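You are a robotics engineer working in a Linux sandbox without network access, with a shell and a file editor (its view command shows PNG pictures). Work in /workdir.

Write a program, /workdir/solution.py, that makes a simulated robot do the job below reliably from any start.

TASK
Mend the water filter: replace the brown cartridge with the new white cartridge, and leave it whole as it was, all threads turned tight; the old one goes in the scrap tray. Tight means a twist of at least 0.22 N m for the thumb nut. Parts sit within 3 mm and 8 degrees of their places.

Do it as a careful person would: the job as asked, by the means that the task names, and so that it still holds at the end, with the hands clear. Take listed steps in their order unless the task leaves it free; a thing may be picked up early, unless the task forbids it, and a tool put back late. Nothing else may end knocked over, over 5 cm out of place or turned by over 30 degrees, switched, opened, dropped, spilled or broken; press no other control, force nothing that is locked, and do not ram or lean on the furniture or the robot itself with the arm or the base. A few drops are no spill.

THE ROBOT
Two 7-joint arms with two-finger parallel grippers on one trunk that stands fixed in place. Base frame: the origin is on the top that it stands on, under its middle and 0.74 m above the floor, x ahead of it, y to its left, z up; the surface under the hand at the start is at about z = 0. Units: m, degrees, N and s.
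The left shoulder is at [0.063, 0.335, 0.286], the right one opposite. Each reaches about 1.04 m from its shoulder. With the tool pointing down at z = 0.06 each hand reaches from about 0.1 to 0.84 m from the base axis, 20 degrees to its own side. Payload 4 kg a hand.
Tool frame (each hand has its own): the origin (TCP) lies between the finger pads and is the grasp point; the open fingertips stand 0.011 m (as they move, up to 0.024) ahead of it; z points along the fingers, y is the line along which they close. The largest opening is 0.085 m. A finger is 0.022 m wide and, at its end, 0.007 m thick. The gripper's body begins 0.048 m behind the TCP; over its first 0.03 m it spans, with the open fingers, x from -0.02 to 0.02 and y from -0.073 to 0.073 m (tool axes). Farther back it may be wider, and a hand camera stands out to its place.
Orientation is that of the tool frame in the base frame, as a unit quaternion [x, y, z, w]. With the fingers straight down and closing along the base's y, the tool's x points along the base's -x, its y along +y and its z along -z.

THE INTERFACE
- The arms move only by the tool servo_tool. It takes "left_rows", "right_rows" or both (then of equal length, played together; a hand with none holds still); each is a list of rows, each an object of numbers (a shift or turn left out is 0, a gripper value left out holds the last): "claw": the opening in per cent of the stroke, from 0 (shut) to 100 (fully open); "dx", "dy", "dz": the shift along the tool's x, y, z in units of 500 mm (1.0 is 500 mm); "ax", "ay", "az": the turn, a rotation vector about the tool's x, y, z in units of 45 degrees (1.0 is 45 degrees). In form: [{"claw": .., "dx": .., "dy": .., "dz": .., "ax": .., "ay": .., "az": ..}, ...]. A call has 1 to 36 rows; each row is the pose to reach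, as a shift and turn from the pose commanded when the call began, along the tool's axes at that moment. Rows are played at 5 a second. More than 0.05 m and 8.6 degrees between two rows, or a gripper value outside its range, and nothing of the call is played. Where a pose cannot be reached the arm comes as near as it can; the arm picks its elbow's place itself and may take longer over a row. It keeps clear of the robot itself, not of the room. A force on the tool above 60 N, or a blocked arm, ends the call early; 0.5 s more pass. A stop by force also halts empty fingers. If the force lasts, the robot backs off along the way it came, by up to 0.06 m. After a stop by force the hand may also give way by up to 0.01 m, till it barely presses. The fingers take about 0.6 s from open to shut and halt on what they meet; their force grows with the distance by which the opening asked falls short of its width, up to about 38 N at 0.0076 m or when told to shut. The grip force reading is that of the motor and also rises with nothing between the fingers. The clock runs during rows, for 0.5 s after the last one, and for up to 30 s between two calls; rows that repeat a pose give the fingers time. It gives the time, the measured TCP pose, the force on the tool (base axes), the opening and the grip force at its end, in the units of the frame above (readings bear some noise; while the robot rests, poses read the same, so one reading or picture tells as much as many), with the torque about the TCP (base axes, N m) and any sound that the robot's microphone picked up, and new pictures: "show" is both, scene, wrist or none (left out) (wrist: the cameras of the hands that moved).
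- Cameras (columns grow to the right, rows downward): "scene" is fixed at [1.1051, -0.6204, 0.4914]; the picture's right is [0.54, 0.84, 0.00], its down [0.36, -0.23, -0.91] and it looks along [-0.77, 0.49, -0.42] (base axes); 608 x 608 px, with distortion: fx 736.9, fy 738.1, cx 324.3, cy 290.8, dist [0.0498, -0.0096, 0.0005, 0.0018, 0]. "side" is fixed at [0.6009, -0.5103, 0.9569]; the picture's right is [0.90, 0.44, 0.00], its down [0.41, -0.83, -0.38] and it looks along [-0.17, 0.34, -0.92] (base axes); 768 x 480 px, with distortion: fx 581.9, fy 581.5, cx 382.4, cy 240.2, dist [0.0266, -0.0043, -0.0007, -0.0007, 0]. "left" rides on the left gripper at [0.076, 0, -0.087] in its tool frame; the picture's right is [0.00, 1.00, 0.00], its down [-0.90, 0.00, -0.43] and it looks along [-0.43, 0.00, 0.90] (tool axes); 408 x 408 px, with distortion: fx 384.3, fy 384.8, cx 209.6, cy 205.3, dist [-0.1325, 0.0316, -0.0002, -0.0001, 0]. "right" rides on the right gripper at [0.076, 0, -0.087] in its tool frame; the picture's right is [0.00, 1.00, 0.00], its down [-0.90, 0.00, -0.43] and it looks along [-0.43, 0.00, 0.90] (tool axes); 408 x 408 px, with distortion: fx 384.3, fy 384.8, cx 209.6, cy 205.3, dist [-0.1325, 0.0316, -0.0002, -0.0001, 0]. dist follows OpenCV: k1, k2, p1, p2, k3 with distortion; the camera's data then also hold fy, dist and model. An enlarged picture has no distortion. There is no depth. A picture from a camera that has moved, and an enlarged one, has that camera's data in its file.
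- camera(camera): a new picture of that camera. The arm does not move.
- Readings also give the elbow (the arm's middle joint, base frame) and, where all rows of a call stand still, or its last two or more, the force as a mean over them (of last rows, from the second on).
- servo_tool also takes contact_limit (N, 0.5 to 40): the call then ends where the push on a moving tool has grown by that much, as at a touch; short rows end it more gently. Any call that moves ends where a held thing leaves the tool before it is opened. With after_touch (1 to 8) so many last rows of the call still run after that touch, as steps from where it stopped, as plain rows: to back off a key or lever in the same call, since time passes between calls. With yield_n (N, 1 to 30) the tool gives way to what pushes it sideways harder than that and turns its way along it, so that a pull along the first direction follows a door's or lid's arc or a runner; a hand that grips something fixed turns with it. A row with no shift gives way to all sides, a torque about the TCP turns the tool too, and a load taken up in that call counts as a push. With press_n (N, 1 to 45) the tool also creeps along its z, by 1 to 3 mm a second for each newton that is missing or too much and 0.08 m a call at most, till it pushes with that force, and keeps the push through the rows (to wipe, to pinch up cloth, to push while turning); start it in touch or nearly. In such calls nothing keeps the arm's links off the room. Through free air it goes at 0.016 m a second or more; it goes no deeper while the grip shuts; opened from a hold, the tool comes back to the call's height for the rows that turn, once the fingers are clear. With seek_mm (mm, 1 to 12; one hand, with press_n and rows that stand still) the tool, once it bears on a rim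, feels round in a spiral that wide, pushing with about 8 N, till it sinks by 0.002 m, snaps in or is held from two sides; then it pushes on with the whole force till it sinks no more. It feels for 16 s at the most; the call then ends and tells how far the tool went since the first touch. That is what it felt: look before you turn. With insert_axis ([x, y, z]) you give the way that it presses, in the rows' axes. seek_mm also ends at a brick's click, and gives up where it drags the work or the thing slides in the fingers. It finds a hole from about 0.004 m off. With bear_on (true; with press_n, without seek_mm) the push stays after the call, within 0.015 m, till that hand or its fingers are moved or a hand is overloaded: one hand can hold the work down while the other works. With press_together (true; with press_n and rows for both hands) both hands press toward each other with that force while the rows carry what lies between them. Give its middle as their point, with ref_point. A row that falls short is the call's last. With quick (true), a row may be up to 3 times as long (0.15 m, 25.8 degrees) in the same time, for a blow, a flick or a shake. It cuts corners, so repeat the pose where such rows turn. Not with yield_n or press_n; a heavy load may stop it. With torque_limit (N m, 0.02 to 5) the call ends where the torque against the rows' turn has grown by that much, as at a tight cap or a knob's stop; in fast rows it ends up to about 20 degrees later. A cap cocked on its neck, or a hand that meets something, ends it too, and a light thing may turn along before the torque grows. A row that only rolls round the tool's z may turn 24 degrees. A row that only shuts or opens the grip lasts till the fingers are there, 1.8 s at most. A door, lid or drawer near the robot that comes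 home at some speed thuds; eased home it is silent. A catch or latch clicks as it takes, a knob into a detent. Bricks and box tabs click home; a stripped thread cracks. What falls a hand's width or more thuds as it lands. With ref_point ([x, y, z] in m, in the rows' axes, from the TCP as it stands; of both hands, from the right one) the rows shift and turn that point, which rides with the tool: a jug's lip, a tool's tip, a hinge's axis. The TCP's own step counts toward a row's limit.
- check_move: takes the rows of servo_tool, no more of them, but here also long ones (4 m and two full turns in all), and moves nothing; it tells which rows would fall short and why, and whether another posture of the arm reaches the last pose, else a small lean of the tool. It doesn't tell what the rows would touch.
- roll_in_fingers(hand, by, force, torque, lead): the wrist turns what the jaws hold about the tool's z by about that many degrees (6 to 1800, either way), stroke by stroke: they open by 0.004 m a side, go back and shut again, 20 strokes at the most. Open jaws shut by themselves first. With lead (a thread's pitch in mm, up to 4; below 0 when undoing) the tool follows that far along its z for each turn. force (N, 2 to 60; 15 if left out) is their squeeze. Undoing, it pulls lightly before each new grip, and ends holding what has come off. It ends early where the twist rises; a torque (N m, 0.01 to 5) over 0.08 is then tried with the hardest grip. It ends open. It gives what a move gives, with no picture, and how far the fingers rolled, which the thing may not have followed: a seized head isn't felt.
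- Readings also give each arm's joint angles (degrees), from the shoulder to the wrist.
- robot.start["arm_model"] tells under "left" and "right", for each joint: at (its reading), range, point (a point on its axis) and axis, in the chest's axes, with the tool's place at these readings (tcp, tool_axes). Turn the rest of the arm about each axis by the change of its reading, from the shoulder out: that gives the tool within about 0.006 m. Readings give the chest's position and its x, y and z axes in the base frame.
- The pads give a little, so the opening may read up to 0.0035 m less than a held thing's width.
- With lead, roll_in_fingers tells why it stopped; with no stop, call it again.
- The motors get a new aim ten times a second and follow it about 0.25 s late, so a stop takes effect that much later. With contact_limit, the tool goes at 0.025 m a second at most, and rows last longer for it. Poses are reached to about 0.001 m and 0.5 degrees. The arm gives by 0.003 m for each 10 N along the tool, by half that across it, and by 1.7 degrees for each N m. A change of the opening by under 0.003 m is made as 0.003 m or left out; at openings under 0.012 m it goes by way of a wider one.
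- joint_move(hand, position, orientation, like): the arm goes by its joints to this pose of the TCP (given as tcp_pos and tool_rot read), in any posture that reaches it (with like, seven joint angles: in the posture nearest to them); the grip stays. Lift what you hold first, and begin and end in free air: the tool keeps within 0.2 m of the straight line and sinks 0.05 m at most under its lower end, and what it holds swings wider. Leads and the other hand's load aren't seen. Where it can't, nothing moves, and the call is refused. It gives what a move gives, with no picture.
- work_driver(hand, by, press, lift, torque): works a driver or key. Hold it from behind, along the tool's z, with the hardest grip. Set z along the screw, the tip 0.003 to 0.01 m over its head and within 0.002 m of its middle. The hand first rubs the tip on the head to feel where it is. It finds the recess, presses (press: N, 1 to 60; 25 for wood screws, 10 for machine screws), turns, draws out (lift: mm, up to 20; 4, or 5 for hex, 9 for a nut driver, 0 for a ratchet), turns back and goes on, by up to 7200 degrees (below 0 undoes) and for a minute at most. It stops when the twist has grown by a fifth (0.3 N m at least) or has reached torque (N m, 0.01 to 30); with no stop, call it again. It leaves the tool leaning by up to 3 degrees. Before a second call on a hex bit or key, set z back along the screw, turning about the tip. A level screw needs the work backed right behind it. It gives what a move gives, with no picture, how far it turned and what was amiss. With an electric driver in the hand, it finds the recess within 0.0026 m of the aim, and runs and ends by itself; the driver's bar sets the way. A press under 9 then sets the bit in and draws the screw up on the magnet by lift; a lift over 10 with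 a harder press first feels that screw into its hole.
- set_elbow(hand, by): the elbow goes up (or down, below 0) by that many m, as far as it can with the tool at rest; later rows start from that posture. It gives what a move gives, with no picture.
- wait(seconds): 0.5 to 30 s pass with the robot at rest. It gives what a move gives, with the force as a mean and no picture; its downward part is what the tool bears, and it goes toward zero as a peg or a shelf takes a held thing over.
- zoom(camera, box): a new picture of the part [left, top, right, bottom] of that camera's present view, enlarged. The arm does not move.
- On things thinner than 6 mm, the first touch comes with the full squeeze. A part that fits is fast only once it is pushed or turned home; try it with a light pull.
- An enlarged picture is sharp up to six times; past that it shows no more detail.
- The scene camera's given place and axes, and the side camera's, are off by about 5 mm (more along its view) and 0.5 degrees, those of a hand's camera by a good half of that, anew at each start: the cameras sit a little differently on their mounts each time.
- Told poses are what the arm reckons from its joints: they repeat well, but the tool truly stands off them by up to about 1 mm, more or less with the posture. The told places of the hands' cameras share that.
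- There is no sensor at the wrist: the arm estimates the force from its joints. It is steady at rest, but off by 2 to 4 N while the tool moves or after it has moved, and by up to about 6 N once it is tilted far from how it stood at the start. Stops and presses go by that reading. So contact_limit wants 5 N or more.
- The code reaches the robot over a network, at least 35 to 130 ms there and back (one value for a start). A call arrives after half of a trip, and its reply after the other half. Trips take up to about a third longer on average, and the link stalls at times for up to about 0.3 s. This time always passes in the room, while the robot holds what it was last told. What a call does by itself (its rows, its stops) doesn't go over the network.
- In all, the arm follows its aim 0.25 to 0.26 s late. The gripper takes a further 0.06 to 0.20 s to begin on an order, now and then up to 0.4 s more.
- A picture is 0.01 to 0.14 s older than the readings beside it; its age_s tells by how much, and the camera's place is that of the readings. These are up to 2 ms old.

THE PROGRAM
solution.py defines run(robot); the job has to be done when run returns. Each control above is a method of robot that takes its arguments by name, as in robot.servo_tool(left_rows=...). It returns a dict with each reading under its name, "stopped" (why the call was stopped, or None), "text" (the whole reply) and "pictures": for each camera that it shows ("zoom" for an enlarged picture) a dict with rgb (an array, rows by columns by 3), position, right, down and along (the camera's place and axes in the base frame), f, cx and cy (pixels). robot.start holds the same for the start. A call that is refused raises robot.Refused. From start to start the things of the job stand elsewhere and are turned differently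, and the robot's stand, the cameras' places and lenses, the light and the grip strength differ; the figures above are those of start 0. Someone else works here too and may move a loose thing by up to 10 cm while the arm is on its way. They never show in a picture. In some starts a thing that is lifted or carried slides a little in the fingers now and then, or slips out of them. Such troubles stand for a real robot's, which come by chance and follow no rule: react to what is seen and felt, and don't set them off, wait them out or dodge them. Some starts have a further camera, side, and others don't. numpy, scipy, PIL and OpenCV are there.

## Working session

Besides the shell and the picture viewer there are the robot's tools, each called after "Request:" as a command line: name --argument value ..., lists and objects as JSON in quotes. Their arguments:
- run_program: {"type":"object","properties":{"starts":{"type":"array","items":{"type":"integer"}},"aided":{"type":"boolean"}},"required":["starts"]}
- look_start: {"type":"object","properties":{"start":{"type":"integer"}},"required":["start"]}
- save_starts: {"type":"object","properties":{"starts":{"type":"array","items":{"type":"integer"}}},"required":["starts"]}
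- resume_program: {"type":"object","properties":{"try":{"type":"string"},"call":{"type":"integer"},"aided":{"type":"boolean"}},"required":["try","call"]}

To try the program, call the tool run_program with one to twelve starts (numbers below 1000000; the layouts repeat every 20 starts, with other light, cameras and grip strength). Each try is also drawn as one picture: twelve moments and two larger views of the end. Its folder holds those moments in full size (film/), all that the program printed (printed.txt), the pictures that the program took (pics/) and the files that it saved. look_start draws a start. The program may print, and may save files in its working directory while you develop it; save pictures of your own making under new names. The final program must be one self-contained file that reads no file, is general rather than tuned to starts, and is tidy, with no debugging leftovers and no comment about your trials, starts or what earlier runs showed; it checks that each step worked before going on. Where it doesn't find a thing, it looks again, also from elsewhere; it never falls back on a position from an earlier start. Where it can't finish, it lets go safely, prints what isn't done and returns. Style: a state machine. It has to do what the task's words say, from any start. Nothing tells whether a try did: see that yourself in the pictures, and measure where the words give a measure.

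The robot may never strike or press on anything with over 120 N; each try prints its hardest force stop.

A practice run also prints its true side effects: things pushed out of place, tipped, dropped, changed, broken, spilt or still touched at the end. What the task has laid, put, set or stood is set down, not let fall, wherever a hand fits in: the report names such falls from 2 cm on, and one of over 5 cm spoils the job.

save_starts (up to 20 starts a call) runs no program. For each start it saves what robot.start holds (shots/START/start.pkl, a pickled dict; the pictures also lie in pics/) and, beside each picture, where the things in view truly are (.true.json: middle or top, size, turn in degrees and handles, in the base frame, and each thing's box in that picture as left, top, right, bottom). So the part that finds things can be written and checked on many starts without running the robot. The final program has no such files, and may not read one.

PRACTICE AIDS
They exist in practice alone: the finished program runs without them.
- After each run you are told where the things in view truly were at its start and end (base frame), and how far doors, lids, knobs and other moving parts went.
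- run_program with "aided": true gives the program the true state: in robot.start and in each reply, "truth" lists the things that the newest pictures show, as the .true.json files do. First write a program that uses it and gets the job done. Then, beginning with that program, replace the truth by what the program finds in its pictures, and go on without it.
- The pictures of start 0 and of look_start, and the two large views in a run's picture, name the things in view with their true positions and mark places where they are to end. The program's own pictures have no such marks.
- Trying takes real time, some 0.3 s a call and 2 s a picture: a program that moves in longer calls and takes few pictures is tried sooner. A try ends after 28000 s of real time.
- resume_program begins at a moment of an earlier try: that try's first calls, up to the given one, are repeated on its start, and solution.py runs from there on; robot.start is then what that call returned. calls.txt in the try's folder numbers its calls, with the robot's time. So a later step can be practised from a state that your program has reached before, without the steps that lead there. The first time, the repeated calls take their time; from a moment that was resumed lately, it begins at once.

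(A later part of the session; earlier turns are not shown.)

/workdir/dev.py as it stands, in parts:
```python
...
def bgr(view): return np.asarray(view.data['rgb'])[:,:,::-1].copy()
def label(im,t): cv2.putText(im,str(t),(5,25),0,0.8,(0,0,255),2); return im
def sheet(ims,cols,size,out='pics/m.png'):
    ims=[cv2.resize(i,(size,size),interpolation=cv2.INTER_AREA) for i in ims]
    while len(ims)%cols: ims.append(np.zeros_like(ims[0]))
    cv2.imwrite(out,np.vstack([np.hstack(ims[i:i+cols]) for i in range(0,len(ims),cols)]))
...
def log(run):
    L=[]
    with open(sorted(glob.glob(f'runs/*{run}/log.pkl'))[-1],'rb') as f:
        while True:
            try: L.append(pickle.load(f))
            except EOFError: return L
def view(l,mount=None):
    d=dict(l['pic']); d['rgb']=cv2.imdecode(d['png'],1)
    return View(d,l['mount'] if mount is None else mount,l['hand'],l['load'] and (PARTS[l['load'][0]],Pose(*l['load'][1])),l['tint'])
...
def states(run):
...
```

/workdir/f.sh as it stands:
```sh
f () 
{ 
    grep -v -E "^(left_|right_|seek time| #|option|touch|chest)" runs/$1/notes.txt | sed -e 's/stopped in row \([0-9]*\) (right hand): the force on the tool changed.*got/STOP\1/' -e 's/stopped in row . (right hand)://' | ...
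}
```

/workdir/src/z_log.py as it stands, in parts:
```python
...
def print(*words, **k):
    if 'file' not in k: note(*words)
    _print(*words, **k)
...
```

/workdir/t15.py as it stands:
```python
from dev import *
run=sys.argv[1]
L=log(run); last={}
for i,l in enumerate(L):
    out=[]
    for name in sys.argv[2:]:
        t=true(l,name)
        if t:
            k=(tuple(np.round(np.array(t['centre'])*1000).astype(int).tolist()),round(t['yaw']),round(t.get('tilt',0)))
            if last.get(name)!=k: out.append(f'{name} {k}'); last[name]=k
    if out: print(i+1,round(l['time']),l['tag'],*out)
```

Request:
run_program --starts '[162,165,166,167,170,172]' --aided true

```text
start 162: the program ran to its end; ended at 578 s after 384 calls; force stops 0; side effects: none; picture: runs/022_start162/film.png
truly, at the start (base frame, m): filter base middle [0.428, -0.262, 0.065], turned 1.0 degrees; white cartridge middle [0.676, -0.173, 0.048], turned 83.0 degrees; sealing collar middle [0.432, -0.268, 0.105], turned 1.0 degrees; filter housing middle [0.432, -0.268, 0.07], turned 1.0 degrees; thumb nut middle [0.432, -0.268, 0.127], turned 1.0 degrees; brown cartridge middle [0.432, -0.268, 0.06], turned 1.0 degrees; scrap top [0.189, -0.187, 0.004], turned 27.0 degrees; filter leaflet middle [0.355, 0.061, 0.133], turned 0.0 degrees
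truly, at the end (base frame, m): filter base middle [0.431, -0.262, 0.065], turned 7.0 degrees; white cartridge middle [0.676, -0.173, 0.048], turned 83.0 degrees; sealing collar middle [0.56, -0.15, 0.007], turned 13.0 degrees; filter housing middle [0.594, -0.258, 0.029], turned -84.0 degrees; thumb nut middle [0.336, -0.14, 0.01], turned 79.0 degrees; brown cartridge middle [0.447, -0.107, 0.038], turned 15.0 degrees; scrap top [0.189, -0.187, 0.004], turned 27.0 degrees; filter leaflet middle [0.355, 0.061, 0.133], turned 0.0 degrees; small blue board middle [0.689, -0.133, 0.005], turned -2.0 degrees; scrap tray middle [0.189, -0.187, 0.015], turned 27.0 degrees; drip hose middle [0.73, -0.025, 0.003]; drip hose middle [0.73, 0.028, 0.003]; teal shorts middle [0.424, 0.272, 0.031], its own corners (two of the hem, then the upper outer ends) [[0.391, 0.219, 0.001], [0.491, 0.18, 0.001], [0.493, 0.356, 0.001], [0.362, 0.299, 0.002]], the middle of its top edge [0.339, 0.357, 0.001], 20% lying open; drip hose middle [0.36, -0.195, -0.207]; hose connector middle [0.824, -0.042, 0.007], turned -89.0 degrees; hose connector middle [0.824, -0.008, 0.007], turned 89.0 degrees
Setback in PARK: dropped on purpose
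Setback in PARK: dropped on purpose
Setback in DISCARD: dropped on purpose
Setback in TAKE_OFF: dropped on purpose
Setback in TAKE_OFF: dropped on purpose
Setback in DISCARD: no free place for the brown cartridge
Setback in DISCARD: no free place for the brown cartridge
Setback in DISCARD: no way to reach there
Setback in DISCARD: no way to reach there
Setback in DISCARD: no way to reach there
Setback in DISCARD: no way to reach there
Setback in DISCARD: no way to reach there
Setback in DISCARD: no way to reach there
Setback in DISCARD: no way to reach there
Setback in DISCARD: no way to reach there
Not done: the white cartridge is not fitted; the sealing collar is not fitted; the housing is not fitted; the thumb nut is not fitted; the thumb nut is not tight; the brown cartridge is not in the scrap tray

start 165: the program ran to its end; ended at 947 s after 615 calls; force stops 0; side effects: none; picture: runs/022_start165/film.png
truly, at the start (base frame, m): filter base middle [0.551, -0.089, 0.065], turned -4.0 degrees; white cartridge middle [0.738, -0.102, 0.048], turned -10.0 degrees; sealing collar middle [0.555, -0.096, 0.105], turned -4.0 degrees; filter housing middle [0.555, -0.096, 0.07], turned -4.0 degrees; thumb nut middle [0.555, -0.096, 0.127], turned -4.0 degrees; brown cartridge middle [0.555, -0.096, 0.06], turned -4.0 degrees; scrap top [0.314, -0.126, 0.004], turned 30.0 degrees; filter leaflet middle [0.504, 0.108, 0.133], turned 1.0 degrees; scrap tray middle [0.314, -0.126, 0.015], turned 30.0 degrees; teal shorts middle [0.524, 0.322, 0.031], its own corners (two of the hem, then the upper outer ends) [[0.491, 0.269, 0.001], [0.591, 0.23, 0.001], [0.593, 0.406, 0.001], [0.462, 0.349, 0.002]], the middle of its top edge [0.439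, 0.407, 0.001], 20% lying open
truly, at the end (base frame, m): filter base middle [0.552, -0.089, 0.065], turned -4.0 degrees; white cartridge middle [0.554, -0.095, 0.06], turned -4.0 degrees; sealing collar middle [0.555, -0.095, 0.105], turned 12.0 degrees; filter housing middle [0.555, -0.095, 0.07], turned -174.0 degrees; thumb nut middle [0.555, -0.095, 0.127], turned -56.0 degrees; brown cartridge middle [0.328, -0.121, 0.042], turned 8.0 degrees; scrap top [0.314, -0.126, 0.004], turned 30.0 degrees; scrap tray middle [0.314, -0.126, 0.015], turned 30.0 degrees; filter leaflet middle [0.504, 0.108, 0.133], turned 1.0 degrees; teal shorts middle [0.524, 0.322, 0.031], its own corners (two of the hem, then the upper outer ends) [[0.491, 0.269, 0.001], [0.591, 0.23, 0.001], [0.593, 0.406, 0.001], [0.462, 0.349, 0.002]], the middle of its top edge [0.439, 0.407, 0.001], 20% lying open
Setback in PARK: dropped on purpose
Setback in PARK: stopped in row 1 (right hand): the held thing left the tool; the commanded pose is now the measured one
Setback in PARK: dropped on purpose
Setback in FETCH: the hand met something on its way to the white cartridge
Setback in PARK: dropped on purpose
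Setback in FIT: dropped on purpose
Setback in FETCH: the hand met something on its way to the sealing collar
Setback in PARK: dropped on purpose
Done: the white cartridge is in, the thumb nut is tight and the brown cartridge is in the scrap tray.

start 166: the program ran to its end; ended at 882 s after 517 calls; force stops 0; side effects: none; picture: runs/022_start166/film.png
truly, at the start (base frame, m): filter base middle [0.51, -0.152, 0.065], turned -5.0 degrees; white cartridge middle [0.766, -0.157, 0.048], turned 176.0 degrees; sealing collar middle [0.514, -0.158, 0.105], turned -5.0 degrees; filter housing middle [0.514, -0.158, 0.07], turned -5.0 degrees; thumb nut middle [0.514, -0.158, 0.127], turned -5.0 degrees; brown cartridge middle [0.514, -0.158, 0.06], turned -5.0 degrees; scrap top [0.227, -0.135, 0.004], turned -18.0 degrees; filter leaflet middle [0.459, 0.107, 0.133], turned -1.0 degrees; scrap tray middle [0.227, -0.135, 0.015], turned -18.0 degrees
truly, at the end (base frame, m): filter base middle [0.51, -0.152, 0.065], turned -5.0 degrees; white cartridge middle [0.513, -0.157, 0.06], turned -148.0 degrees; sealing collar middle [0.513, -0.158, 0.105], turned 2.0 degrees; filter housing middle [0.514, -0.158, 0.07], turned -4.0 degrees; thumb nut middle [0.514, -0.158, 0.127], turned 83.0 degrees; brown cartridge middle [0.231, -0.142, 0.042], turned 23.0 degrees; scrap top [0.227, -0.135, 0.004], turned -18.0 degrees; scrap tray middle [0.227, -0.135, 0.015], turned -18.0 degrees; filter leaflet middle [0.459, 0.107, 0.133], turned -1.0 degrees; teal shorts middle [0.474, 0.322, 0.031], its own corners (two of the hem, then the upper outer ends) [[0.441, 0.269, 0.001], [0.541, 0.23, 0.001], [0.543, 0.406, 0.001], [0.412, 0.349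, 0.002]], the middle of its top edge [0.389, 0.407, 0.001], 20% lying open
Setback in PARK: dropped on purpose
Setback in PARK: dropped on purpose
Setback in FETCH: dropped on purpose
Setback in FETCH: dropped on purpose
Setback in FETCH: dropped on purpose
Setback in FETCH: the fingers missed the thumb nut
Setback in FETCH: the hand met something on its way to the thumb nut
Setback in SCREW_DOWN: the arm fell short of its aim
Done: the white cartridge is in, the thumb nut is tight and the brown cartridge is in the scrap tray.

start 167: the program ran to its end; ended at 743 s after 519 calls; force stops 0; side effects: none; picture: runs/022_start167/film.png
truly, at the start (base frame, m): filter base middle [0.481, -0.128, 0.065], turned -30.0 degrees; white cartridge middle [0.79, -0.208, 0.02], turned 176.0 degrees; sealing collar middle [0.482, -0.135, 0.105], turned -30.0 degrees; filter housing middle [0.482, -0.135, 0.07], turned -30.0 degrees; thumb nut middle [0.482, -0.135, 0.127], turned -30.0 degrees; brown cartridge middle [0.482, -0.135, 0.06], turned -30.0 degrees; scrap top [0.256, -0.14, 0.004], turned 7.0 degrees; filter leaflet middle [0.474, 0.105, 0.133], turned -3.0 degrees; teal shorts middle [0.474, 0.322, 0.031], its own corners (two of the hem, then the upper outer ends) [[0.441, 0.269, 0.001], [0.541, 0.23, 0.001], [0.543, 0.406, 0.001], [0.412, 0.349, 0.002]], the middle of its top edge [0.389, 0.407, 0.001], 20% lying open; scrap tray middle [0.256, -0.14, 0.015], turned 7.0 degrees
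truly, at the end (base frame, m): filter base middle [0.482, -0.128, 0.065], turned -30.0 degrees; white cartridge middle [0.482, -0.135, 0.06], turned 22.0 degrees; sealing collar middle [0.482, -0.135, 0.105], turned 90.0 degrees; filter housing middle [0.69, -0.269, 0.029], turned -86.0 degrees; thumb nut middle [0.39, -0.261, 0.01], turned -92.0 degrees; brown cartridge middle [0.26, -0.14, 0.042], turned 11.0 degrees; scrap top [0.256, -0.14, 0.004], turned 7.0 degrees; small blue board middle [0.72, -0.085, 0.005], turned 0.0 degrees; teal shorts middle [0.474, 0.322, 0.031], its own corners (two of the hem, then the upper outer ends) [[0.441, 0.269, 0.001], [0.541, 0.23, 0.001], [0.543, 0.406, 0.001], [0.412, 0.349, 0.002]], the middle of its top edge [0.389, 0.407, 0.001], 20% lying open; filter leaflet middle [0.474, 0.105, 0.133], turned -3.0 degrees; drip hose middle [0.78, 0.025, 0.003]; scrap tray middle [0.256, -0.14, 0.015], turned 7.0 degrees; hose connector middle [0.874, 0.008, 0.007], turned -89.0 degrees; drip hose middle [0.78, 0.078, 0.003]
Setback in PARK: dropped on purpose
Setback in TAKE_OFF: dropped on purpose
Setback in PARK: dropped on purpose
Setback in PARK: dropped on purpose
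Setback in TAKE_OFF: dropped on purpose
Setback in PARK: something is in the way of the white cartridge
Setback in FETCH: the sealing collar is not where it was
Setback in FETCH: the fingers missed the housing
Setback in FETCH: the fingers missed the housing
Setback in FETCH: the fingers missed the housing
Setback in FETCH: the fingers missed the housing
Setback in FETCH: the housing is not where it was
Setback in FETCH: the fingers missed the housing
Setback in FETCH: the fingers missed the housing
Setback in FETCH: the housing is not where it was
Not done: the housing is not fitted; the thumb nut is not fitted; the thumb nut is not tight

start 170: the program ran to its end; ended at 1042 s after 628 calls; force stops 0; side effects: none; picture: runs/022_start170/film.png
truly, at the start (base frame, m): filter base middle [0.546, -0.157, 0.065], turned 8.0 degrees; white cartridge middle [0.796, -0.036, 0.048], turned 45.0 degrees; sealing collar middle [0.551, -0.162, 0.105], turned 8.0 degrees; filter housing middle [0.551, -0.162, 0.07], turned 8.0 degrees; thumb nut middle [0.551, -0.162, 0.127], turned 8.0 degrees; brown cartridge middle [0.551, -0.162, 0.06], turned 8.0 degrees; scrap top [0.286, -0.094, 0.004], turned -7.0 degrees; filter leaflet middle [0.536, 0.106, 0.133], turned -2.0 degrees; teal shorts middle [0.524, 0.322, 0.031], its own corners (two of the hem, then the upper outer ends) [[0.491, 0.269, 0.001], [0.591, 0.23, 0.001], [0.593, 0.406, 0.001], [0.462, 0.349, 0.002]], the middle of its top edge [0.439, 0.407, 0.001], 20% lying open; scrap tray middle [0.286, -0.094, 0.015], turned -7.0 degrees
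truly, at the end (base frame, m): filter base middle [0.546, -0.157, 0.065], turned 9.0 degrees; white cartridge middle [0.551, -0.161, 0.06], turned -22.0 degrees; sealing collar middle [0.551, -0.162, 0.105], turned 2.0 degrees; filter housing middle [0.462, -0.19, 0.042], turned -128.0 degrees; thumb nut middle [0.416, -0.248, 0.01], turned 58.0 degrees; brown cartridge middle [0.3, -0.092, 0.042], turned 34.0 degrees; scrap top [0.286, -0.094, 0.004], turned -7.0 degrees; small blue board middle [0.768, -0.087, 0.005], turned 1.0 degrees; filter leaflet middle [0.541, 0.179, 0.133], turned -9.0 degrees; teal shorts middle [0.524, 0.325, 0.032], its own corners (two of the hem, then the upper outer ends) [[0.491, 0.279, 0.005], [0.599, 0.26, 0.005], [0.593, 0.407, 0.001], [0.461, 0.351, 0.002]], the middle of its top edge [0.439, 0.407, 0.001], 20% lying open; drip hose middle [0.83, 0.025, 0.003]; drip hose middle [0.83, 0.078, 0.003]
Setback in PARK: dropped on purpose
Setback in FETCH: the hand met something on its way to the white cartridge
Setback in FETCH: the hand met something on its way to the white cartridge
Setback in FIT: dropped on purpose
Setback in FETCH: the fingers missed the white cartridge
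Setback in FETCH: the hand met something on its way to the white cartridge
Setback in FETCH: dropped on purpose
Setback in FIT: dropped on purpose
Setback in FIND: the housing is not to be seen
Setback in FIND: the housing is not to be seen
Setback in FIND: the housing is not to be seen
Setback in FIND: the housing is not to be seen
Setback in FIND: the housing is not to be seen
Setback in FIND: the housing is not to be seen
Setback in FIND: the housing is not to be seen
Not done: the housing is not fitted; the thumb nut is not fitted; the thumb nut is not tight

start 172: the program ran to its end; ended at 481 s after 313 calls; force stops 0; side effects: none; picture: runs/022_start172/film.png
truly, at the start (base frame, m): filter base middle [0.508, -0.193, 0.065], turned -5.0 degrees; white cartridge middle [0.764, -0.101, 0.048], turned 115.0 degrees; sealing collar middle [0.512, -0.2, 0.105], turned -5.0 degrees; filter housing middle [0.512, -0.2, 0.07], turned -5.0 degrees; thumb nut middle [0.512, -0.2, 0.127], turned -5.0 degrees; brown cartridge middle [0.512, -0.2, 0.06], turned -5.0 degrees; scrap top [0.232, -0.138, 0.004], turned 11.0 degrees; filter leaflet middle [0.48, 0.115, 0.133], turned 0.0 degrees; small blue board middle [0.704, -0.114, 0.005], turned 10.0 degrees; drip hose middle [0.78, 0.025, 0.003]; drip hose middle [0.78, 0.078, 0.003]; scrap tray middle [0.232, -0.138, 0.015], turned 11.0 degrees; teal shorts middle [0.474, 0.322, 0.031], its own corners (two of the hem, then the upper outer ends) [[0.441, 0.269, 0.001], [0.541, 0.23, 0.001], [0.543, 0.406, 0.001], [0.412, 0.349, 0.002]], the middle of its top edge [0.389, 0.407, 0.001], 20% lying open
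truly, at the end (base frame, m): filter base middle [0.509, -0.193, 0.065], turned -5.0 degrees; white cartridge middle [1.063, -0.069, 0.02], turned 18.0 degrees; sealing collar middle [0.373, -0.064, 0.007], turned 27.0 degrees; filter housing middle [0.664, -0.255, 0.048], turned -14.0 degrees; thumb nut middle [0.361, -0.248, 0.01], turned 61.0 degrees; brown cartridge middle [0.232, -0.137, 0.042], turned 39.0 degrees; scrap top [0.232, -0.138, 0.004], turned 11.0 degrees; small blue board middle [0.704, -0.114, 0.005], turned 10.0 degrees; teal shorts middle [0.474, 0.322, 0.031], its own corners (two of the hem, then the upper outer ends) [[0.441, 0.269, 0.001], [0.541, 0.23, 0.001], [0.543, 0.406, 0.001], [0.412, 0.349, 0.002]], the middle of its top edge [0.389, 0.407, 0.001], 20% lying open; filter leaflet middle [0.48, 0.115, 0.133], turned 0.0 degrees; drip hose middle [0.78, 0.025, 0.003]; drip hose middle [0.78, 0.078, 0.003]; hose connector middle [0.874, 0.008, 0.007], turned -89.0 degrees; hose connector middle [0.874, 0.042, 0.007], turned 89.0 degrees
Setback in TAKE_OFF: dropped on purpose
Setback in PARK: dropped on purpose
Setback in TAKE_OFF: dropped on purpose
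Setback in PARK: dropped on purpose
Setback in FETCH: no way to reach there
Setback in FETCH: no way to reach there
Setback in FETCH: no way to reach there
Setback in FETCH: no way to reach there
Setback in FETCH: no way to reach there
Setback in FETCH: no way to reach there
Setback in FETCH: no way to reach there
Setback in FETCH: no way to reach there
Setback in FETCH: no way to reach there
Setback in FETCH: no way to reach there
Setback in FETCH: no way to reach there
Not done: the white cartridge is not fitted; the sealing collar is not fitted; the housing is not fitted; the thumb nut is not fitted; the thumb nut is not tight
```

```bash
cd /workdir && . ./f.sh; f 022_start162 | sed -n '/DROP/,$p' | grep -v -E "^(hold|tip|pull False 7.0 7.5|unw|\[.*(RECOVER))" | head -60; python3 t15.py 022_start162 "filter base" "filter housing" "brown cartridge" "scrap tray"
```

```text
DROP housing [ 0.529 -0.266  0.249] #17
Setback in PARK: dropped on purpose #17
[386] FIND call 222 #17
search housing [ 0.595 -0.259  0.03 ] 0.83 1.00 0.89 #19
[388] TAKE_OFF call 225 #19
filter 2 [ 435.  -267.6   -0.5] 0.86 1.00 #20
[409] PARK call 239 #21
DROP sealing collar [ 0.556 -0.128  0.095] #21
Setback in PARK: dropped on purpose #21
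[418] FIND call 247 #21
search sealing collar [ 0.561 -0.149  0.008] 0.81 1.00 0.97 #23
[420] TAKE_OFF call 250 #23
filter 1 [ 435.1 -267.2   -0.1] 0.79 1.00 #24
[442] DISCARD call 264 #25
DROP brown cartridge [ 0.435 -0.267  0.236] #25
Setback in DISCARD: dropped on purpose #25
[447] FIND call 270 #25
on rod brown cartridge [ 0.1 -0.   0.7] 0.96 0.94 #26
[448] TAKE_OFF call 272 #26
filter 1 [ 434.9 -267.3   -0.5] 0.83 1.00 #27
DROP brown cartridge [ 0.435 -0.267  0.18 ] #27
Setback in TAKE_OFF: dropped on purpose #27
[471] FIND call 289 #27
on rod brown cartridge [ 0.5 -0.5  0.6] 0.94 0.95 #28
[472] TAKE_OFF call 291 #28
filter 1 [ 435.1 -267.9   -0.3] 0.84 1.00 #29
DROP brown cartridge [ 0.435 -0.268  0.192] #29
Setback in TAKE_OFF: dropped on purpose #29
[496] FIND call 308 #29
on rod brown cartridge [0.  0.  0.9] 0.94 0.94 #30
[497] TAKE_OFF call 310 #30
filter 1 [ 434.8 -267.7   -0.3] 0.89 1.00 #31
[514] DISCARD call 323 #32
Setback in DISCARD: no free place for the brown cartridge #37
[531] DISCARD call 341 #37
Setback in DISCARD: no free place for the brown cartridge #42
[549] DISCARD call 357 #42
Setback in DISCARD: no way to reach there #45
[558] DISCARD call 367 #45
Setback in DISCARD: no way to reach there #45
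[559] DISCARD call 368 #45
Setback in DISCARD: no way to reach there #45
[560] DISCARD call 369 #45
Setback in DISCARD: no way to reach there #45
[561] DISCARD call 370 #45
Setback in DISCARD: no way to reach there #45
[562] DISCARD call 371 #45
Setback in DISCARD: no way to reach there #45
[563] DISCARD call 372 #45
Setback in DISCARD: no way to reach there #45
[564] DISCARD call 373 #45
Setback in DISCARD: no way to reach there #45
[564] GIVE_UP call 373 #45
[564] PARK call 374 #45
Not done: the white cartridge is not fitted; the sealing collar is not fitted; the housing is not fitted; the thumb nut is not fitted; the thumb nut i
1 15 map_table/views_from/look filter base ((428, -262, 65), 1, 0) filter housing ((432, -268, 70), 1, 0) brown cartridge ((432, -268, 60), 1, 0)
2 18 map_table/views_from/look scrap tray ((189, -187, 15), 27, 0)
13 348 unscrew/lift_off/check_hold filter base ((431, -262, 65), 7, 0) filter housing ((435, -267, 70), 5, 0) brown cartridge ((435, -267, 60), 7, 0)
17 380 take_off/lift_off/check_hold filter housing ((435, -267, 192), 5, 0)
18 388 search/views_from/look filter housing ((594, -258, 29), -84, 90)
25 442 take_off/lift_off/check_hold brown cartridge ((435, -268, 183), 7, 0)
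26 448 find/seen_on_rod/look brown cartridge ((435, -267, 60), 1, 0)
28 472 find/seen_on_rod/look brown cartridge ((435, -268, 60), -7, 0)
30 497 find/seen_on_rod/look brown cartridge ((435, -268, 60), 3, 0)
32 514 take_off/lift_off/check_hold brown cartridge ((434, -268, 183), -3, 0)
33 521 discard/put_down/look brown cartridge ((201, -177, 111), 32, 6)
34 523 discard/put_down/look brown cartridge ((213, -146, 109), 35, 2)
35 525 discard/put_down/look brown cartridge ((238, -191, 111), 23, 6)
36 527 discard/put_down/look brown cartridge ((184, -165, 111), 38, 6)
37 528 discard/put_down/look brown cartridge ((217, -151, 110), 34, 2)
38 533 discard/put_down/look brown cartridge ((226, -187, 111), 26, 6)
39 534 discard/put_down/look brown cartridge ((180, -165, 111), 38, 6)
40 539 discard/put_down/look brown cartridge ((211, -158, 109), 153, 1)
41 544 discard/put_down/look brown cartridge ((230, -190, 111), 24, 6)
42 546 discard/put_down/look brown cartridge ((184, -161, 111), 38, 6)
43 551 discard/put_down/look brown cartridge ((213, -150, 109), 64, 2)
44 553 discard/put_down/look brown cartridge ((209, -186, 111), 29, 6)
45 555 discard/put_down/look brown cartridge ((212, -146, 109), 35, 2)
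46 567 park/put_down/look brown cartridge ((445, -107, 102), 15, 2)
47 567 park/put_down/check_hold brown cartridge ((445, -107, 103), 15, 2)
```

```bash
cd /workdir && cat > t18.py <<'E'
from dev import *
L=log(sys.argv[1]); idx=[int(a) for a in sys.argv[2].split(',')]
cols=int(sys.argv[3]) if len(sys.argv)>3 else 4
sheet([label(bgr(view(L[i-1])),i) for i in idx],cols,min(408,1280//cols))
E
python3 -c "
from dev import *
for i,l in enumerate(log('022_start162')):
    if i>25: print(i+1,l['tag'],l['hand'][0],end=' | ')
"
```

```text
27 over_filter/sight_filter/look [ 0.43 -0.27  0.18] | 28 find/seen_on_rod/look [ 0.43 -0.27  0.2 ] | 29 over_filter/sight_filter/look [ 0.44 -0.27  0.18] | 30 find/seen_on_rod/look [ 0.43 -0.27  0.2 ] | 31 over_filter/sight_filter/look [ 0.43 -0.27  0.18] | 32 take_off/lift_off/check_hold [ 0.43 -0.27  0.22] | 33 discard/put_down/look [ 0.2  -0.17  0.15] | 34 discard/put_down/look [ 0.21 -0.15  0.14] | 35 discard/put_down/look [ 0.24 -0.19  0.15] | 36 discard/put_down/look [ 0.19 -0.16  0.15] | 37 discard/put_down/look [ 0.22 -0.15  0.14] | 38 discard/put_down/look [ 0.23 -0.18  0.15] | 39 discard/put_down/look [ 0.18 -0.16  0.15] | 40 discard/put_down/look [ 0.21 -0.16  0.14] | 41 discard/put_down/look [ 0.23 -0.19  0.15] | 42 discard/put_down/look [ 0.19 -0.16  0.15] | 43 discard/put_down/look [ 0.21 -0.15  0.14] | 44 discard/put_down/look [ 0.21 -0.18  0.15] | 45 discard/put_down/look [ 0.21 -0.15  0.14] | 46 park/put_down/look [ 0.44 -0.11  0.14] | 47 park/put_down/check_hold [ 0.44 -0.11  0.14] | 
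```

```bash
cd /workdir && . ./f.sh; f 022_start162 | sed -n '1,/DROP/p' | cut -c1-130; cat > t19.py <<'E'
from dev import *
def mapimg(maps,scale=2):
    im=np.zeros(maps['wood'].shape+(3,),np.uint8)
    im[maps['wood']]=(90,170,220); im[maps['paper']]=(255,255,255); im[maps['tray']]=(0,0,220)
    return im[::-1,::-1].copy()
if __name__=='__main__':
    L=log('022_start162'); S=states('022_start162')
    ims=[label(bgr(view(L[i-1])),i) for i in (2,33,34,35,36,37)]
    D=[s for s in S if s[1]=='DISCARD']
    ims+=[mapimg(D[1][2]['maps'])[130:250,60:180],mapimg(D[2][2]['maps'])[130:250,60:180]]
    sheet(ims,4,320)
E
python3 t19.py
```

```text
[0] MAKE_ROOM call 0 #0
unwind [ -32.3   20.7   12.1   74.8   -4.2   84.8 -136.1] #0
unwound [14.4 37.5  8.5 47.1 -5.3 95.4  2.8] #0
[12] SURVEY call 4 #0
search filter [ 0.43  -0.271  0.069] 0.80 1.00 0.73 #4
[20] CALIBRATE call 11 #4
filter 4 [ 430.9 -269.7    0.8] 0.84 1.00 #5
mount [ 431.9 -268.3    0.1] [-2.1 -0.5  2.6] [0.28 0.17 0.15] 0.86 #9
[52] FIND call 23 #9
search white cartridge [ 0.68  -0.173  0.043] 0.92 1.00 0.97 #11
[55] UNSCREW call 26 #11
filter 4 [ 431.9 -268.2   -0. ] 0.85 1.00 #12
pull True 0.1 5.8 #12
pull True 0.0 6.2 #12
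pull True 2.4 6.7 #12
pull True 1.9 7.1 #12
pull True 4.2 7.5 #12
pull True 3.1 7.9 #12
pull True 3.0 8.3 #12
pull True 3.2 8.7 #12
pull True 3.7 9.2 #12
pull True 3.4 9.5 #12
pull True 3.1 9.5 #12
pull True 3.5 9.5 #12
pull True 4.5 9.5 #12
pull True 3.3 9.5 #12
pull True 2.9 9.5 #12
pull True 3.9 9.5 #12
pull False 7.0 9.5 #12
hold thumb nut [ 0.  -0.1 30.4] slant 2.3 was [ 0.  0. 28.] -0.0 0.98 #13
[348] PARK call 192 #13
hold thumb nut [-0.2 -0.  30.7] slant 2.5 was [ 0.  -0.1 30.4] 2.3 0.99 #15
[361] TAKE_OFF call 202 #15
filter 3 [ 435.  -267.1    0.1] 0.71 1.00 #16
pull False 7.0 7.5 #16
hold housing [ 0.6  0.2 85.4] slant -0.2 was [ 0.3  0.  86. ] -0.1 0.93 #17
[380] PARK call 215 #17
DROP housing [ 0.529 -0.266  0.249] #17
```

View /workdir/pics/m.png

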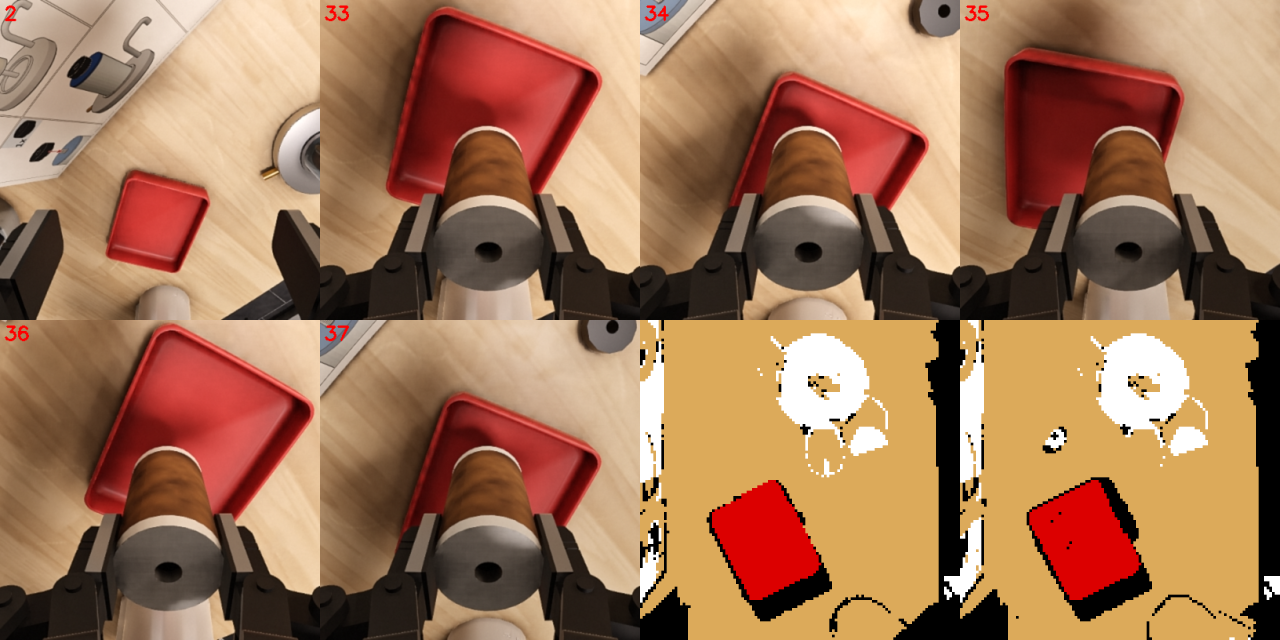

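```bash
cd /workdir && . ./f.sh; G='^(hold|tip|filter|pull|unw|seat|on rod|   stopped|\[.*(RECOVER|TAKE_OFF|FIT))'; echo ==167; f 022_start167 | sed -n '/DROP/,$p' | grep -v -E "$G" | cut -c1-110; python3 t15.py 022_start167 "filter housing" "white cartridge" "sealing collar"| cut -c1-170
```

```text
==167
DROP thumb nut [ 0.388 -0.264  0.098] #13
Setback in PARK: dropped on purpose #13
[215] FIND call 122 #13
search thumb nut [ 0.391 -0.26   0.01 ] 0.79 1.00 1.00 #15
DROP housing [ 0.482 -0.135  0.127] #16
Setback in TAKE_OFF: dropped on purpose #16
[242] PARK call 142 #16
DROP housing [ 0.576 -0.264  0.144] #18
Setback in PARK: dropped on purpose #18
[253] FIND call 153 #18
search housing [ 0.631 -0.16   0.027] 0.73 1.00 0.65 #20
search housing [ 0.597 -0.077  0.028] 0.73 0.51 0.69 #21
search housing [ 0.631 -0.161  0.03 ] 0.73 0.75 0.83 #25
[290] PARK call 178 #27
DROP sealing collar [ 0.496 -0.164  0.188] #27
Setback in PARK: dropped on purpose #27
[296] FIND call 185 #27
search sealing collar [ 0.664 -0.103  0.021] 0.86 0.84 0.94 #29
DROP brown cartridge [ 0.482 -0.135  0.169] #30
Setback in TAKE_OFF: dropped on purpose #30
[320] FIND call 204 #30
search brown cartridge [ 0.179 -0.128  0.023] 0.60 1.00 0.55 #33
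search brown cartridge [ 0.182 -0.161  0.023] 0.55 1.00 None #34
search brown cartridge [ 0.237 -0.121  0.023] 0.48 1.00 None #35
search brown cartridge [ 0.287 -0.098  0.022] 0.50 1.00 None #38
search brown cartridge [ 0.296 -0.175  0.023] 0.47 1.00 None #39
search brown cartridge [ 0.199 -0.125  0.023] 0.41 1.00 None #40
search brown cartridge [ 0.235 -0.123  0.023] 0.50 1.00 None #42
search brown cartridge [ 0.307 -0.153  0.023] 0.49 1.00 None #43
search brown cartridge [ 0.484 -0.132  0.059] 0.79 1.00 0.89 #45
[344] FETCH call 225 #45
loose brown cartridge [ 481.9 -134.1   60.2] [0. 0. 1.] 0.86 1.00 #46
[365] DISCARD call 239 #47
[377] FETCH call 249 #49
loose white cartridge [ 790.7 -208.6   20.4] [0.08 1.   0.  ] 0.91 1.00 #50
[398] PARK call 264 #51
Setback in PARK: something is in the way of the white cartridge #53
[424] PARK call 275 #53
[440] FETCH call 284 #55
loose white cartridge [ 584.9 -295.9   38.5] [0. 0. 1.] 0.98 1.00 #56
[483] FETCH call 317 #62
loose sealing collar [661.  -94.5  18. ] [ 1.   -0.05  0.  ] 0.16 0.00 #63
loose sealing collar [ 726.3 -138.    12.2] [0.07 1.   0.  ] 0.09 0.71 #65
Setback in FETCH: the sealing collar is not where it was #66
[498] FIND call 331 #66
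search sealing collar [ 0.54  -0.304  0.008] 0.74 0.48 0.97 #68
[503] FETCH call 334 #68
loose sealing collar [ 538.8 -304.4    7.1] [0. 0. 1.] 0.99 1.00 #69
[541] FETCH call 365 #75
loose housing [ 631.8 -161.7   29.6] [-0.39  0.92  0.  ] 0.78 0.98 #76
[559] PARK call 379 #77
[570] FETCH call 387 #79
loose housing [ 674.6 -247.2   29.9] [-0.13  0.99  0.  ] 0.76 1.00 #80
[588] PARK call 405 #81
[603] FETCH call 415 #83
loose housing [ 690.  -269.    29.7] [-1.   -0.08 -0.  ] 0.95 0.13 #84
loose housing [ 600.6 -276.3   28.6] [1.   0.08 0.  ] 0.51 1.00 #86
Setback in FETCH: the fingers missed the housing #86
[630] FETCH call 435 #86
loose housing [ 600.6 -276.2   28.5] [1.   0.08 0.  ] 0.51 1.00 #87
Setback in FETCH: the fingers missed the housing #87
[646] FETCH call 447 #87
loose housing [ 600.5 -276.2   28.5] [1.   0.08 0.  ] 0.50 1.00 #88
Setback in FETCH: the fingers missed the housing #88
[663] FETCH call 459 #88
loose housing [ 600.5 -276.    28.4] [1.   0.07 0.  ] 0.51 1.00 #89
Setback in FETCH: the fingers missed the housing #89
[679] FETCH call 471 #89
loose housing [ 600.5 -276.5   28.4] [1.   0.08 0.  ] 0.50 1.00 #90
Setback in FETCH: the housing is not where it was #91
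[685] FIND call 477 #91
search housing [ 0.69  -0.269  0.028] 0.59 0.99 0.59 #93
search housing [ 0.689 -0.269  0.03 ] 0.84 1.00 0.91 #95
[692] FETCH call 483 #95
loose housing [ 689.8 -269.2   29.5] [-1.   -0.07  0.  ] 0.94 0.14 #96
loose housing [ 600.5 -276.5   28.4] [1.   0.08 0.  ] 0.50 1.00 #98
Setback in FETCH: the fingers missed the housing #98
[721] FETCH call 501 #98
loose housing [ 600.7 -276.5   28.5] [1.   0.08 0.  ] 0.50 1.00 #99
Setback in FETCH: the fingers missed the housing #99
[735] FETCH call 511 #99
loose housing [ 600.4 -276.1   28.4] [1.   0.08 0.  ] 0.50 1.00 #100
Setback in FETCH: the housing is not where it was #101
[737] GIVE_UP call 515 #101
Not done: the housing is not fitted; the thumb nut is not fitted; the thumb nut is not tight #101
1 14 map_table/views_from/look filter housing ((482, -135, 70), -30, 0) white cartridge ((790, -208, 20), 176, 90) sealing collar ((482, -135, 105), -30, 0)
17 246 park/put_down/look filter housing ((576, -264, 98), -47, 0)
19 255 search/views_from/look filter housing ((631, -161, 29), -157, 90)
27 290 take_off/lift_off/check_hold sealing collar ((482, -135, 151), -30, 0)
28 298 search/views_from/look sealing collar ((540, -303, 9), 67, 174)
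54 432 park/put_down/look white cartridge ((553, -280, 52), 3, 0) sealing collar ((539, -304, 7), 68, 180)
70 521 hooked/fetch/check_hold white cartridge ((482, -135, 60), 22, 0) sealing collar ((539, -304, 33), 68, 180)
71 525 over_filter/sight_filter/look sealing collar ((454, -148, 152), 89, 180)
74 536 fit/seat_on_rod/check_hold sealing collar ((482, -135, 105), 90, 180)
77 559 hooked/fetch/check_hold filter housing ((631, -161, 54), -157, 90)
78 562 park/put_down/look filter housing ((675, -273, 92), -172, 90)
79 562 park/put_down/check_hold filter housing ((675, -272, 92), -172, 90)
80 574 hooked/fetch/look filter housing ((674, -247, 29), -172, 90)
81 588 hooked/fetch/check_hold filter housing ((674, -247, 54), -172, 90)
82 595 park/put_down/look filter housing ((690, -281, 97), -86, 90)
84 609 hooked/fetch/look filter housing ((690, -269, 29), -86, 90)
```

```bash
cd /workdir && grep -E "option|hold housing" runs/022_start167/notes.txt | tail -22 | head -14| cut -c1-150; python3 t18.py 022_start167 19,20,28,29,31,53,65,76,77,81,84,86 4
```

```text
option 0.0 [ 0.584 -0.296  0.07 ] yaw 4 z [ 0.  0. -1.] #55
option 3.76 [ 0.662 -0.093  0.035] yaw 0 z [ 0.    0.34 -0.94] #62
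option 1.88 [ 0.734 -0.157  0.029] yaw -90 z [-0.    0.5  -0.87] #64
option 0.0 [ 0.538 -0.305  0.026] yaw 3 z [ 0.  0. -1.] #68
option 2.25 [ 0.645 -0.194  0.036] yaw -67 z [-0.19  0.46 -0.87] #75
hold housing [13.7 -0.1 -0.3] slant -119.9 was [13.7 -0.  -0.8] -120.1 0.84 #77
option 3.48 [ 0.677 -0.283  0.036] yaw -82 z [-0.07  0.49 -0.87] #77
hold housing [13.8 -0.1 -0.4] slant -119.8 was [13.7 -0.1 -0.3] -119.9 0.89 #79
option 2.18 [ 0.672 -0.248  0.036] yaw -82 z [ 0.  0. -1.] #79
hold housing [48.  -0.1  6.4] slant -89.8 was [47.8 -0.   6.3] -90.0 0.79 #81
option 3.18 [ 0.691 -0.28   0.035] yaw 5 z [ 0.  0. -1.] #81
hold housing [47.9 -0.2  6.8] slant -89.7 was [48.  -0.1  6.4] -89.8 0.77 #83
option 1.18 [ 0.655 -0.283  0.032] yaw 5 z [ 0.86  0.07 -0.5 ] #83
option 2.0 [ 0.601 -0.276  0.036] yaw 4 z [-0. -0. -1.] #85
```

View /workdir/pics/m.png

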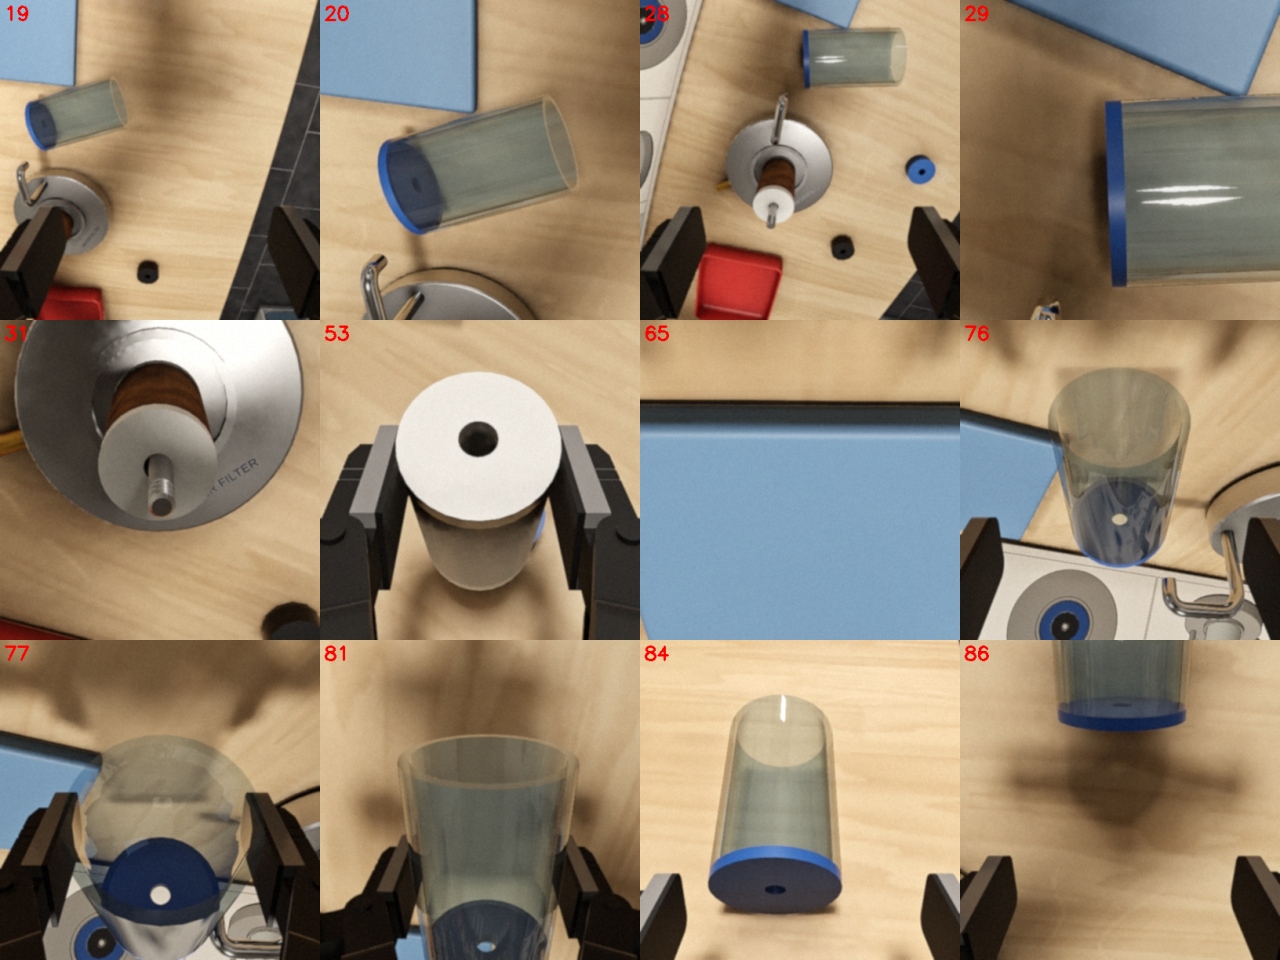

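```bash
cd /workdir && . ./f.sh; grep -E "on rod brown" runs/022_start167/notes.txt; G='^(hold|tip|filter|pull|unw|seat|on rod|   stopped|\[.*(RECOVER|TAKE_OFF|FIT))'; echo ==170; f 022_start170 | sed -n '/DROP/,$p' | grep -v -E "$G" | cut -c1-110 | head -62; python3 t15.py 022_start170 "filter housing" "white cartridge" "filter leaflet"| cut -c1-170; echo == 172;  f 022_start172 | grep -v -E "$G" | cut -c1-110 | tail -32 | head -14; python3 t15.py 022_start172 "white cartridge"
```

```text
on rod brown cartridge [ 0.4  1.1 -3.5] 0.71 0.97 #31
==170
DROP white cartridge [ 0.406 -0.108  0.168] #30
Setback in PARK: dropped on purpose #30
[370] FIND call 228 #30
search white cartridge [ 0.409 -0.036  0.021] 0.98 1.00 1.00 #32
[372] FETCH call 231 #32
loose white cartridge [408.8 -36.   19.7] [0.01 1.   0.  ] 0.99 0.98 #33
Setback in FETCH: the hand met something on its way to the white cartridge #33
[388] FETCH call 241 #33
loose white cartridge [408.7 -36.4  19.9] [0.01 1.   0.  ] 1.00 0.99 #34
Setback in FETCH: the hand met something on its way to the white cartridge #34
[399] FETCH call 250 #34
loose white cartridge [408.6 -36.1  19.8] [0.01 1.   0.  ] 0.98 0.99 #35
[411] PARK call 260 #36
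[450] FETCH call 284 #40
loose white cartridge [432.1 -15.6  38. ] [0. 0. 1.] 0.97 1.00 #41
DROP white cartridge [ 0.432 -0.016  0.13 ] #42
Setback in FIT: dropped on purpose #42
[473] FIND call 302 #42
search white cartridge [ 0.457 -0.083  0.022] 0.94 1.00 0.95 #44
[475] FETCH call 305 #44
loose white cartridge [456.7 -83.2  19.8] [-0.36  0.93  0.  ] 0.99 1.00 #45
[494] PARK call 319 #46
[514] FETCH call 329 #48
loose white cartridge [576.9  21.1  38.1] [0. 0. 1.] 0.93 1.00 #49
Setback in FETCH: the fingers missed the white cartridge #49
[534] FETCH call 343 #49
loose white cartridge [579.4  31.   42. ] [0. 0. 1.] 0.15 0.15 #50
loose white cartridge [632.2   1.2  20. ] [-0.92  0.4   0.  ] 0.86 1.00 #52
Setback in FETCH: the hand met something on its way to the white cartridge #52
[551] FETCH call 357 #52
loose white cartridge [632.4   1.2  20. ] [-0.92  0.4   0.  ] 0.94 1.00 #53
[567] PARK call 371 #54
[586] FETCH call 381 #56
loose white cartridge [439.1 -46.3  38.1] [0. 0. 1.] 0.95 1.00 #57
[630] FETCH call 413 #63
loose sealing collar [ 512.6 -315.9    7. ] [0. 0. 1.] 0.99 1.00 #64
DROP sealing collar [ 0.513 -0.316  0.043] #64
Setback in FETCH: dropped on purpose #64
[650] FIND call 428 #64
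search sealing collar [ 0.514 -0.315  0.008] 0.79 1.00 0.96 #66
[652] FETCH call 431 #66
loose sealing collar [ 513.6 -315.7    7.1] [0. 0. 1.] 0.99 1.00 #67
[691] FETCH call 463 #73
loose housing [ 683.  -251.3   47.2] [0. 0. 1.] 0.89 1.00 #74
DROP housing [ 0.51  -0.176  0.249] #75
Setback in FIT: dropped on purpose #75
[716] FIND call 483 #75
search housing [ 0.455 -0.196  0.032] 0.55 0.96 None #79
search housing [ 0.471 -0.164  0.051] 0.56 1.00 None #83
Setback in FIND: the housing is not to be seen #85
[760] FIND call 503 #85
search housing [ 0.455 -0.196  0.032] 0.56 0.98 None #89
search housing [ 0.472 -0.164  0.051] 0.53 1.00 None #93
search housing [ 0.519 -0.101  0.032] 0.42 1.00 None #95
Setback in FIND: the housing is not to be seen #96
[809] FIND call 524 #96
search housing [0.674 0.136 0.051] 0.56 1.00 None #99
search housing [ 0.455 -0.196  0.032] 0.54 0.96 None #101
search housing [ 0.527 -0.107  0.051] 0.42 1.00 None #106
Setback in FIND: the housing is not to be seen #107
[860] FIND call 545 #107
search housing [0.712 0.134 0.032] 0.42 1.00 None #110
1 14 map_table/views_from/look filter housing ((551, -162, 70), 8, 0) white cartridge ((796, -36, 48), 45, 0) filter leaflet ((536, 106, 133), -2, 0)
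13 221 unscrew/lift_off/check_hold filter housing ((551, -162, 70), 9, 0)
17 255 take_off/lift_off/check_hold filter housing ((551, -163, 191), 9, 0)
18 260 park/put_down/look filter housing ((684, -252, 116), -3, 1)
20 273 over_filter/sight_filter/look filter housing ((683, -252, 48), -3, 0)
29 357 hooked/fetch/check_hold white cartridge ((796, -36, 73), 45, 0)
30 364 park/put_down/look white cartridge ((409, -106, 102), 53, 0)
31 372 search/views_from/look white cartridge ((409, -36, 20), 0, 90)
33 379 hooked/fetch/look filter leaflet ((533, 152, 133), -10, 0)
34 390 hooked/fetch/look filter leaflet ((533, 158, 133), -12, 0)
36 411 hooked/fetch/check_hold white cartridge ((408, -36, 44), -1, 91) filter leaflet ((534, 159, 133), -12, 0)
37 423 park/put_down/look white cartridge ((560, -323, 87), -12, 1)
38 433 park/put_down/look white cartridge ((408, -210, 84), 40, 1)
39 442 park/put_down/look white cartridge ((417, -55, 81), 25, 1)
41 454 hooked/fetch/look white cartridge ((432, -16, 38), 25, 0)
42 467 hooked/fetch/check_hold white cartridge ((432, -15, 63), 25, 0)
43 475 search/views_from/look white cartridge ((457, -84, 20), 21, 90)
46 494 hooked/fetch/check_hold white cartridge ((458, -84, 45), 21, 90)
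47 506 park/put_down/look white cartridge ((541, -3, 82), -60, 180)
49 520 hooked/fetch/look white cartridge ((577, 21, 38), -60, 180)
50 536 hooked/fetch/look white cartridge ((633, 1, 20), -113, 90)
52 542 hooked/fetch/look filter leaflet ((534, 160, 133), -12, 0)
53 554 hooked/fetch/look filter leaflet ((539, 175, 133), -10, 0)
54 567 hooked/fetch/check_hold white cartridge ((634, 2, 44), -114, 90) filter leaflet ((541, 179, 133), -9, 0)
55 578 park/put_down/look white cartridge ((460, -31, 100), -3, 180)
57 588 hooked/fetch/look white cartridge ((439, -46, 38), -3, 180)
58 602 hooked/fetch/check_hold white cartridge ((439, -47, 63), -3, 180)
59 608 over_filter/sight_filter/look white cartridge ((517, -173, 183), -21, 180)
62 624 fit/seat_on_rod/check_hold white cartridge ((551, -161, 60), -22, 180)
75 708 hooked/fetch/check_hold filter housing ((683, -251, 72), -3, 0)
76 718 search/views_from/look filter housing ((462, -190, 42), -128, 109)
== 172
search white cartridge [ 0.074 -0.328  0.023] 0.74 0.95 None #41
search white cartridge [0.425 0.064 0.023] 0.46 1.00 None #42
search white cartridge [0.354 0.063 0.022] 0.46 1.00 None #43
search white cartridge [0.315 0.032 0.023] 0.65 0.99 None #45
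search white cartridge [0.77  0.217 0.023] 0.57 1.00 None #46
search white cartridge [0.792 0.185 0.023] 0.56 1.00 None #47
search white cartridge [0.653 0.038 0.023] 0.46 1.00 None #49
search white cartridge [ 0.473 -0.145  0.023] 0.64 0.69 None #51
[459] FETCH call 289 #52
Setback in FETCH: no way to reach there #52
[464] FETCH call 291 #52
Setback in FETCH: no way to reach there #52
[465] FETCH call 293 #52
Setback in FETCH: no way to reach there #52
1 15 map_table/views_from/look white cartridge ((764, -101, 48), 115, 0)
33 405 hooked/fetch/check_hold white cartridge ((764, -102, 73), 116, 0)
34 414 search/views_from/look white cartridge ((1063, -69, 20), 18, 90)
```

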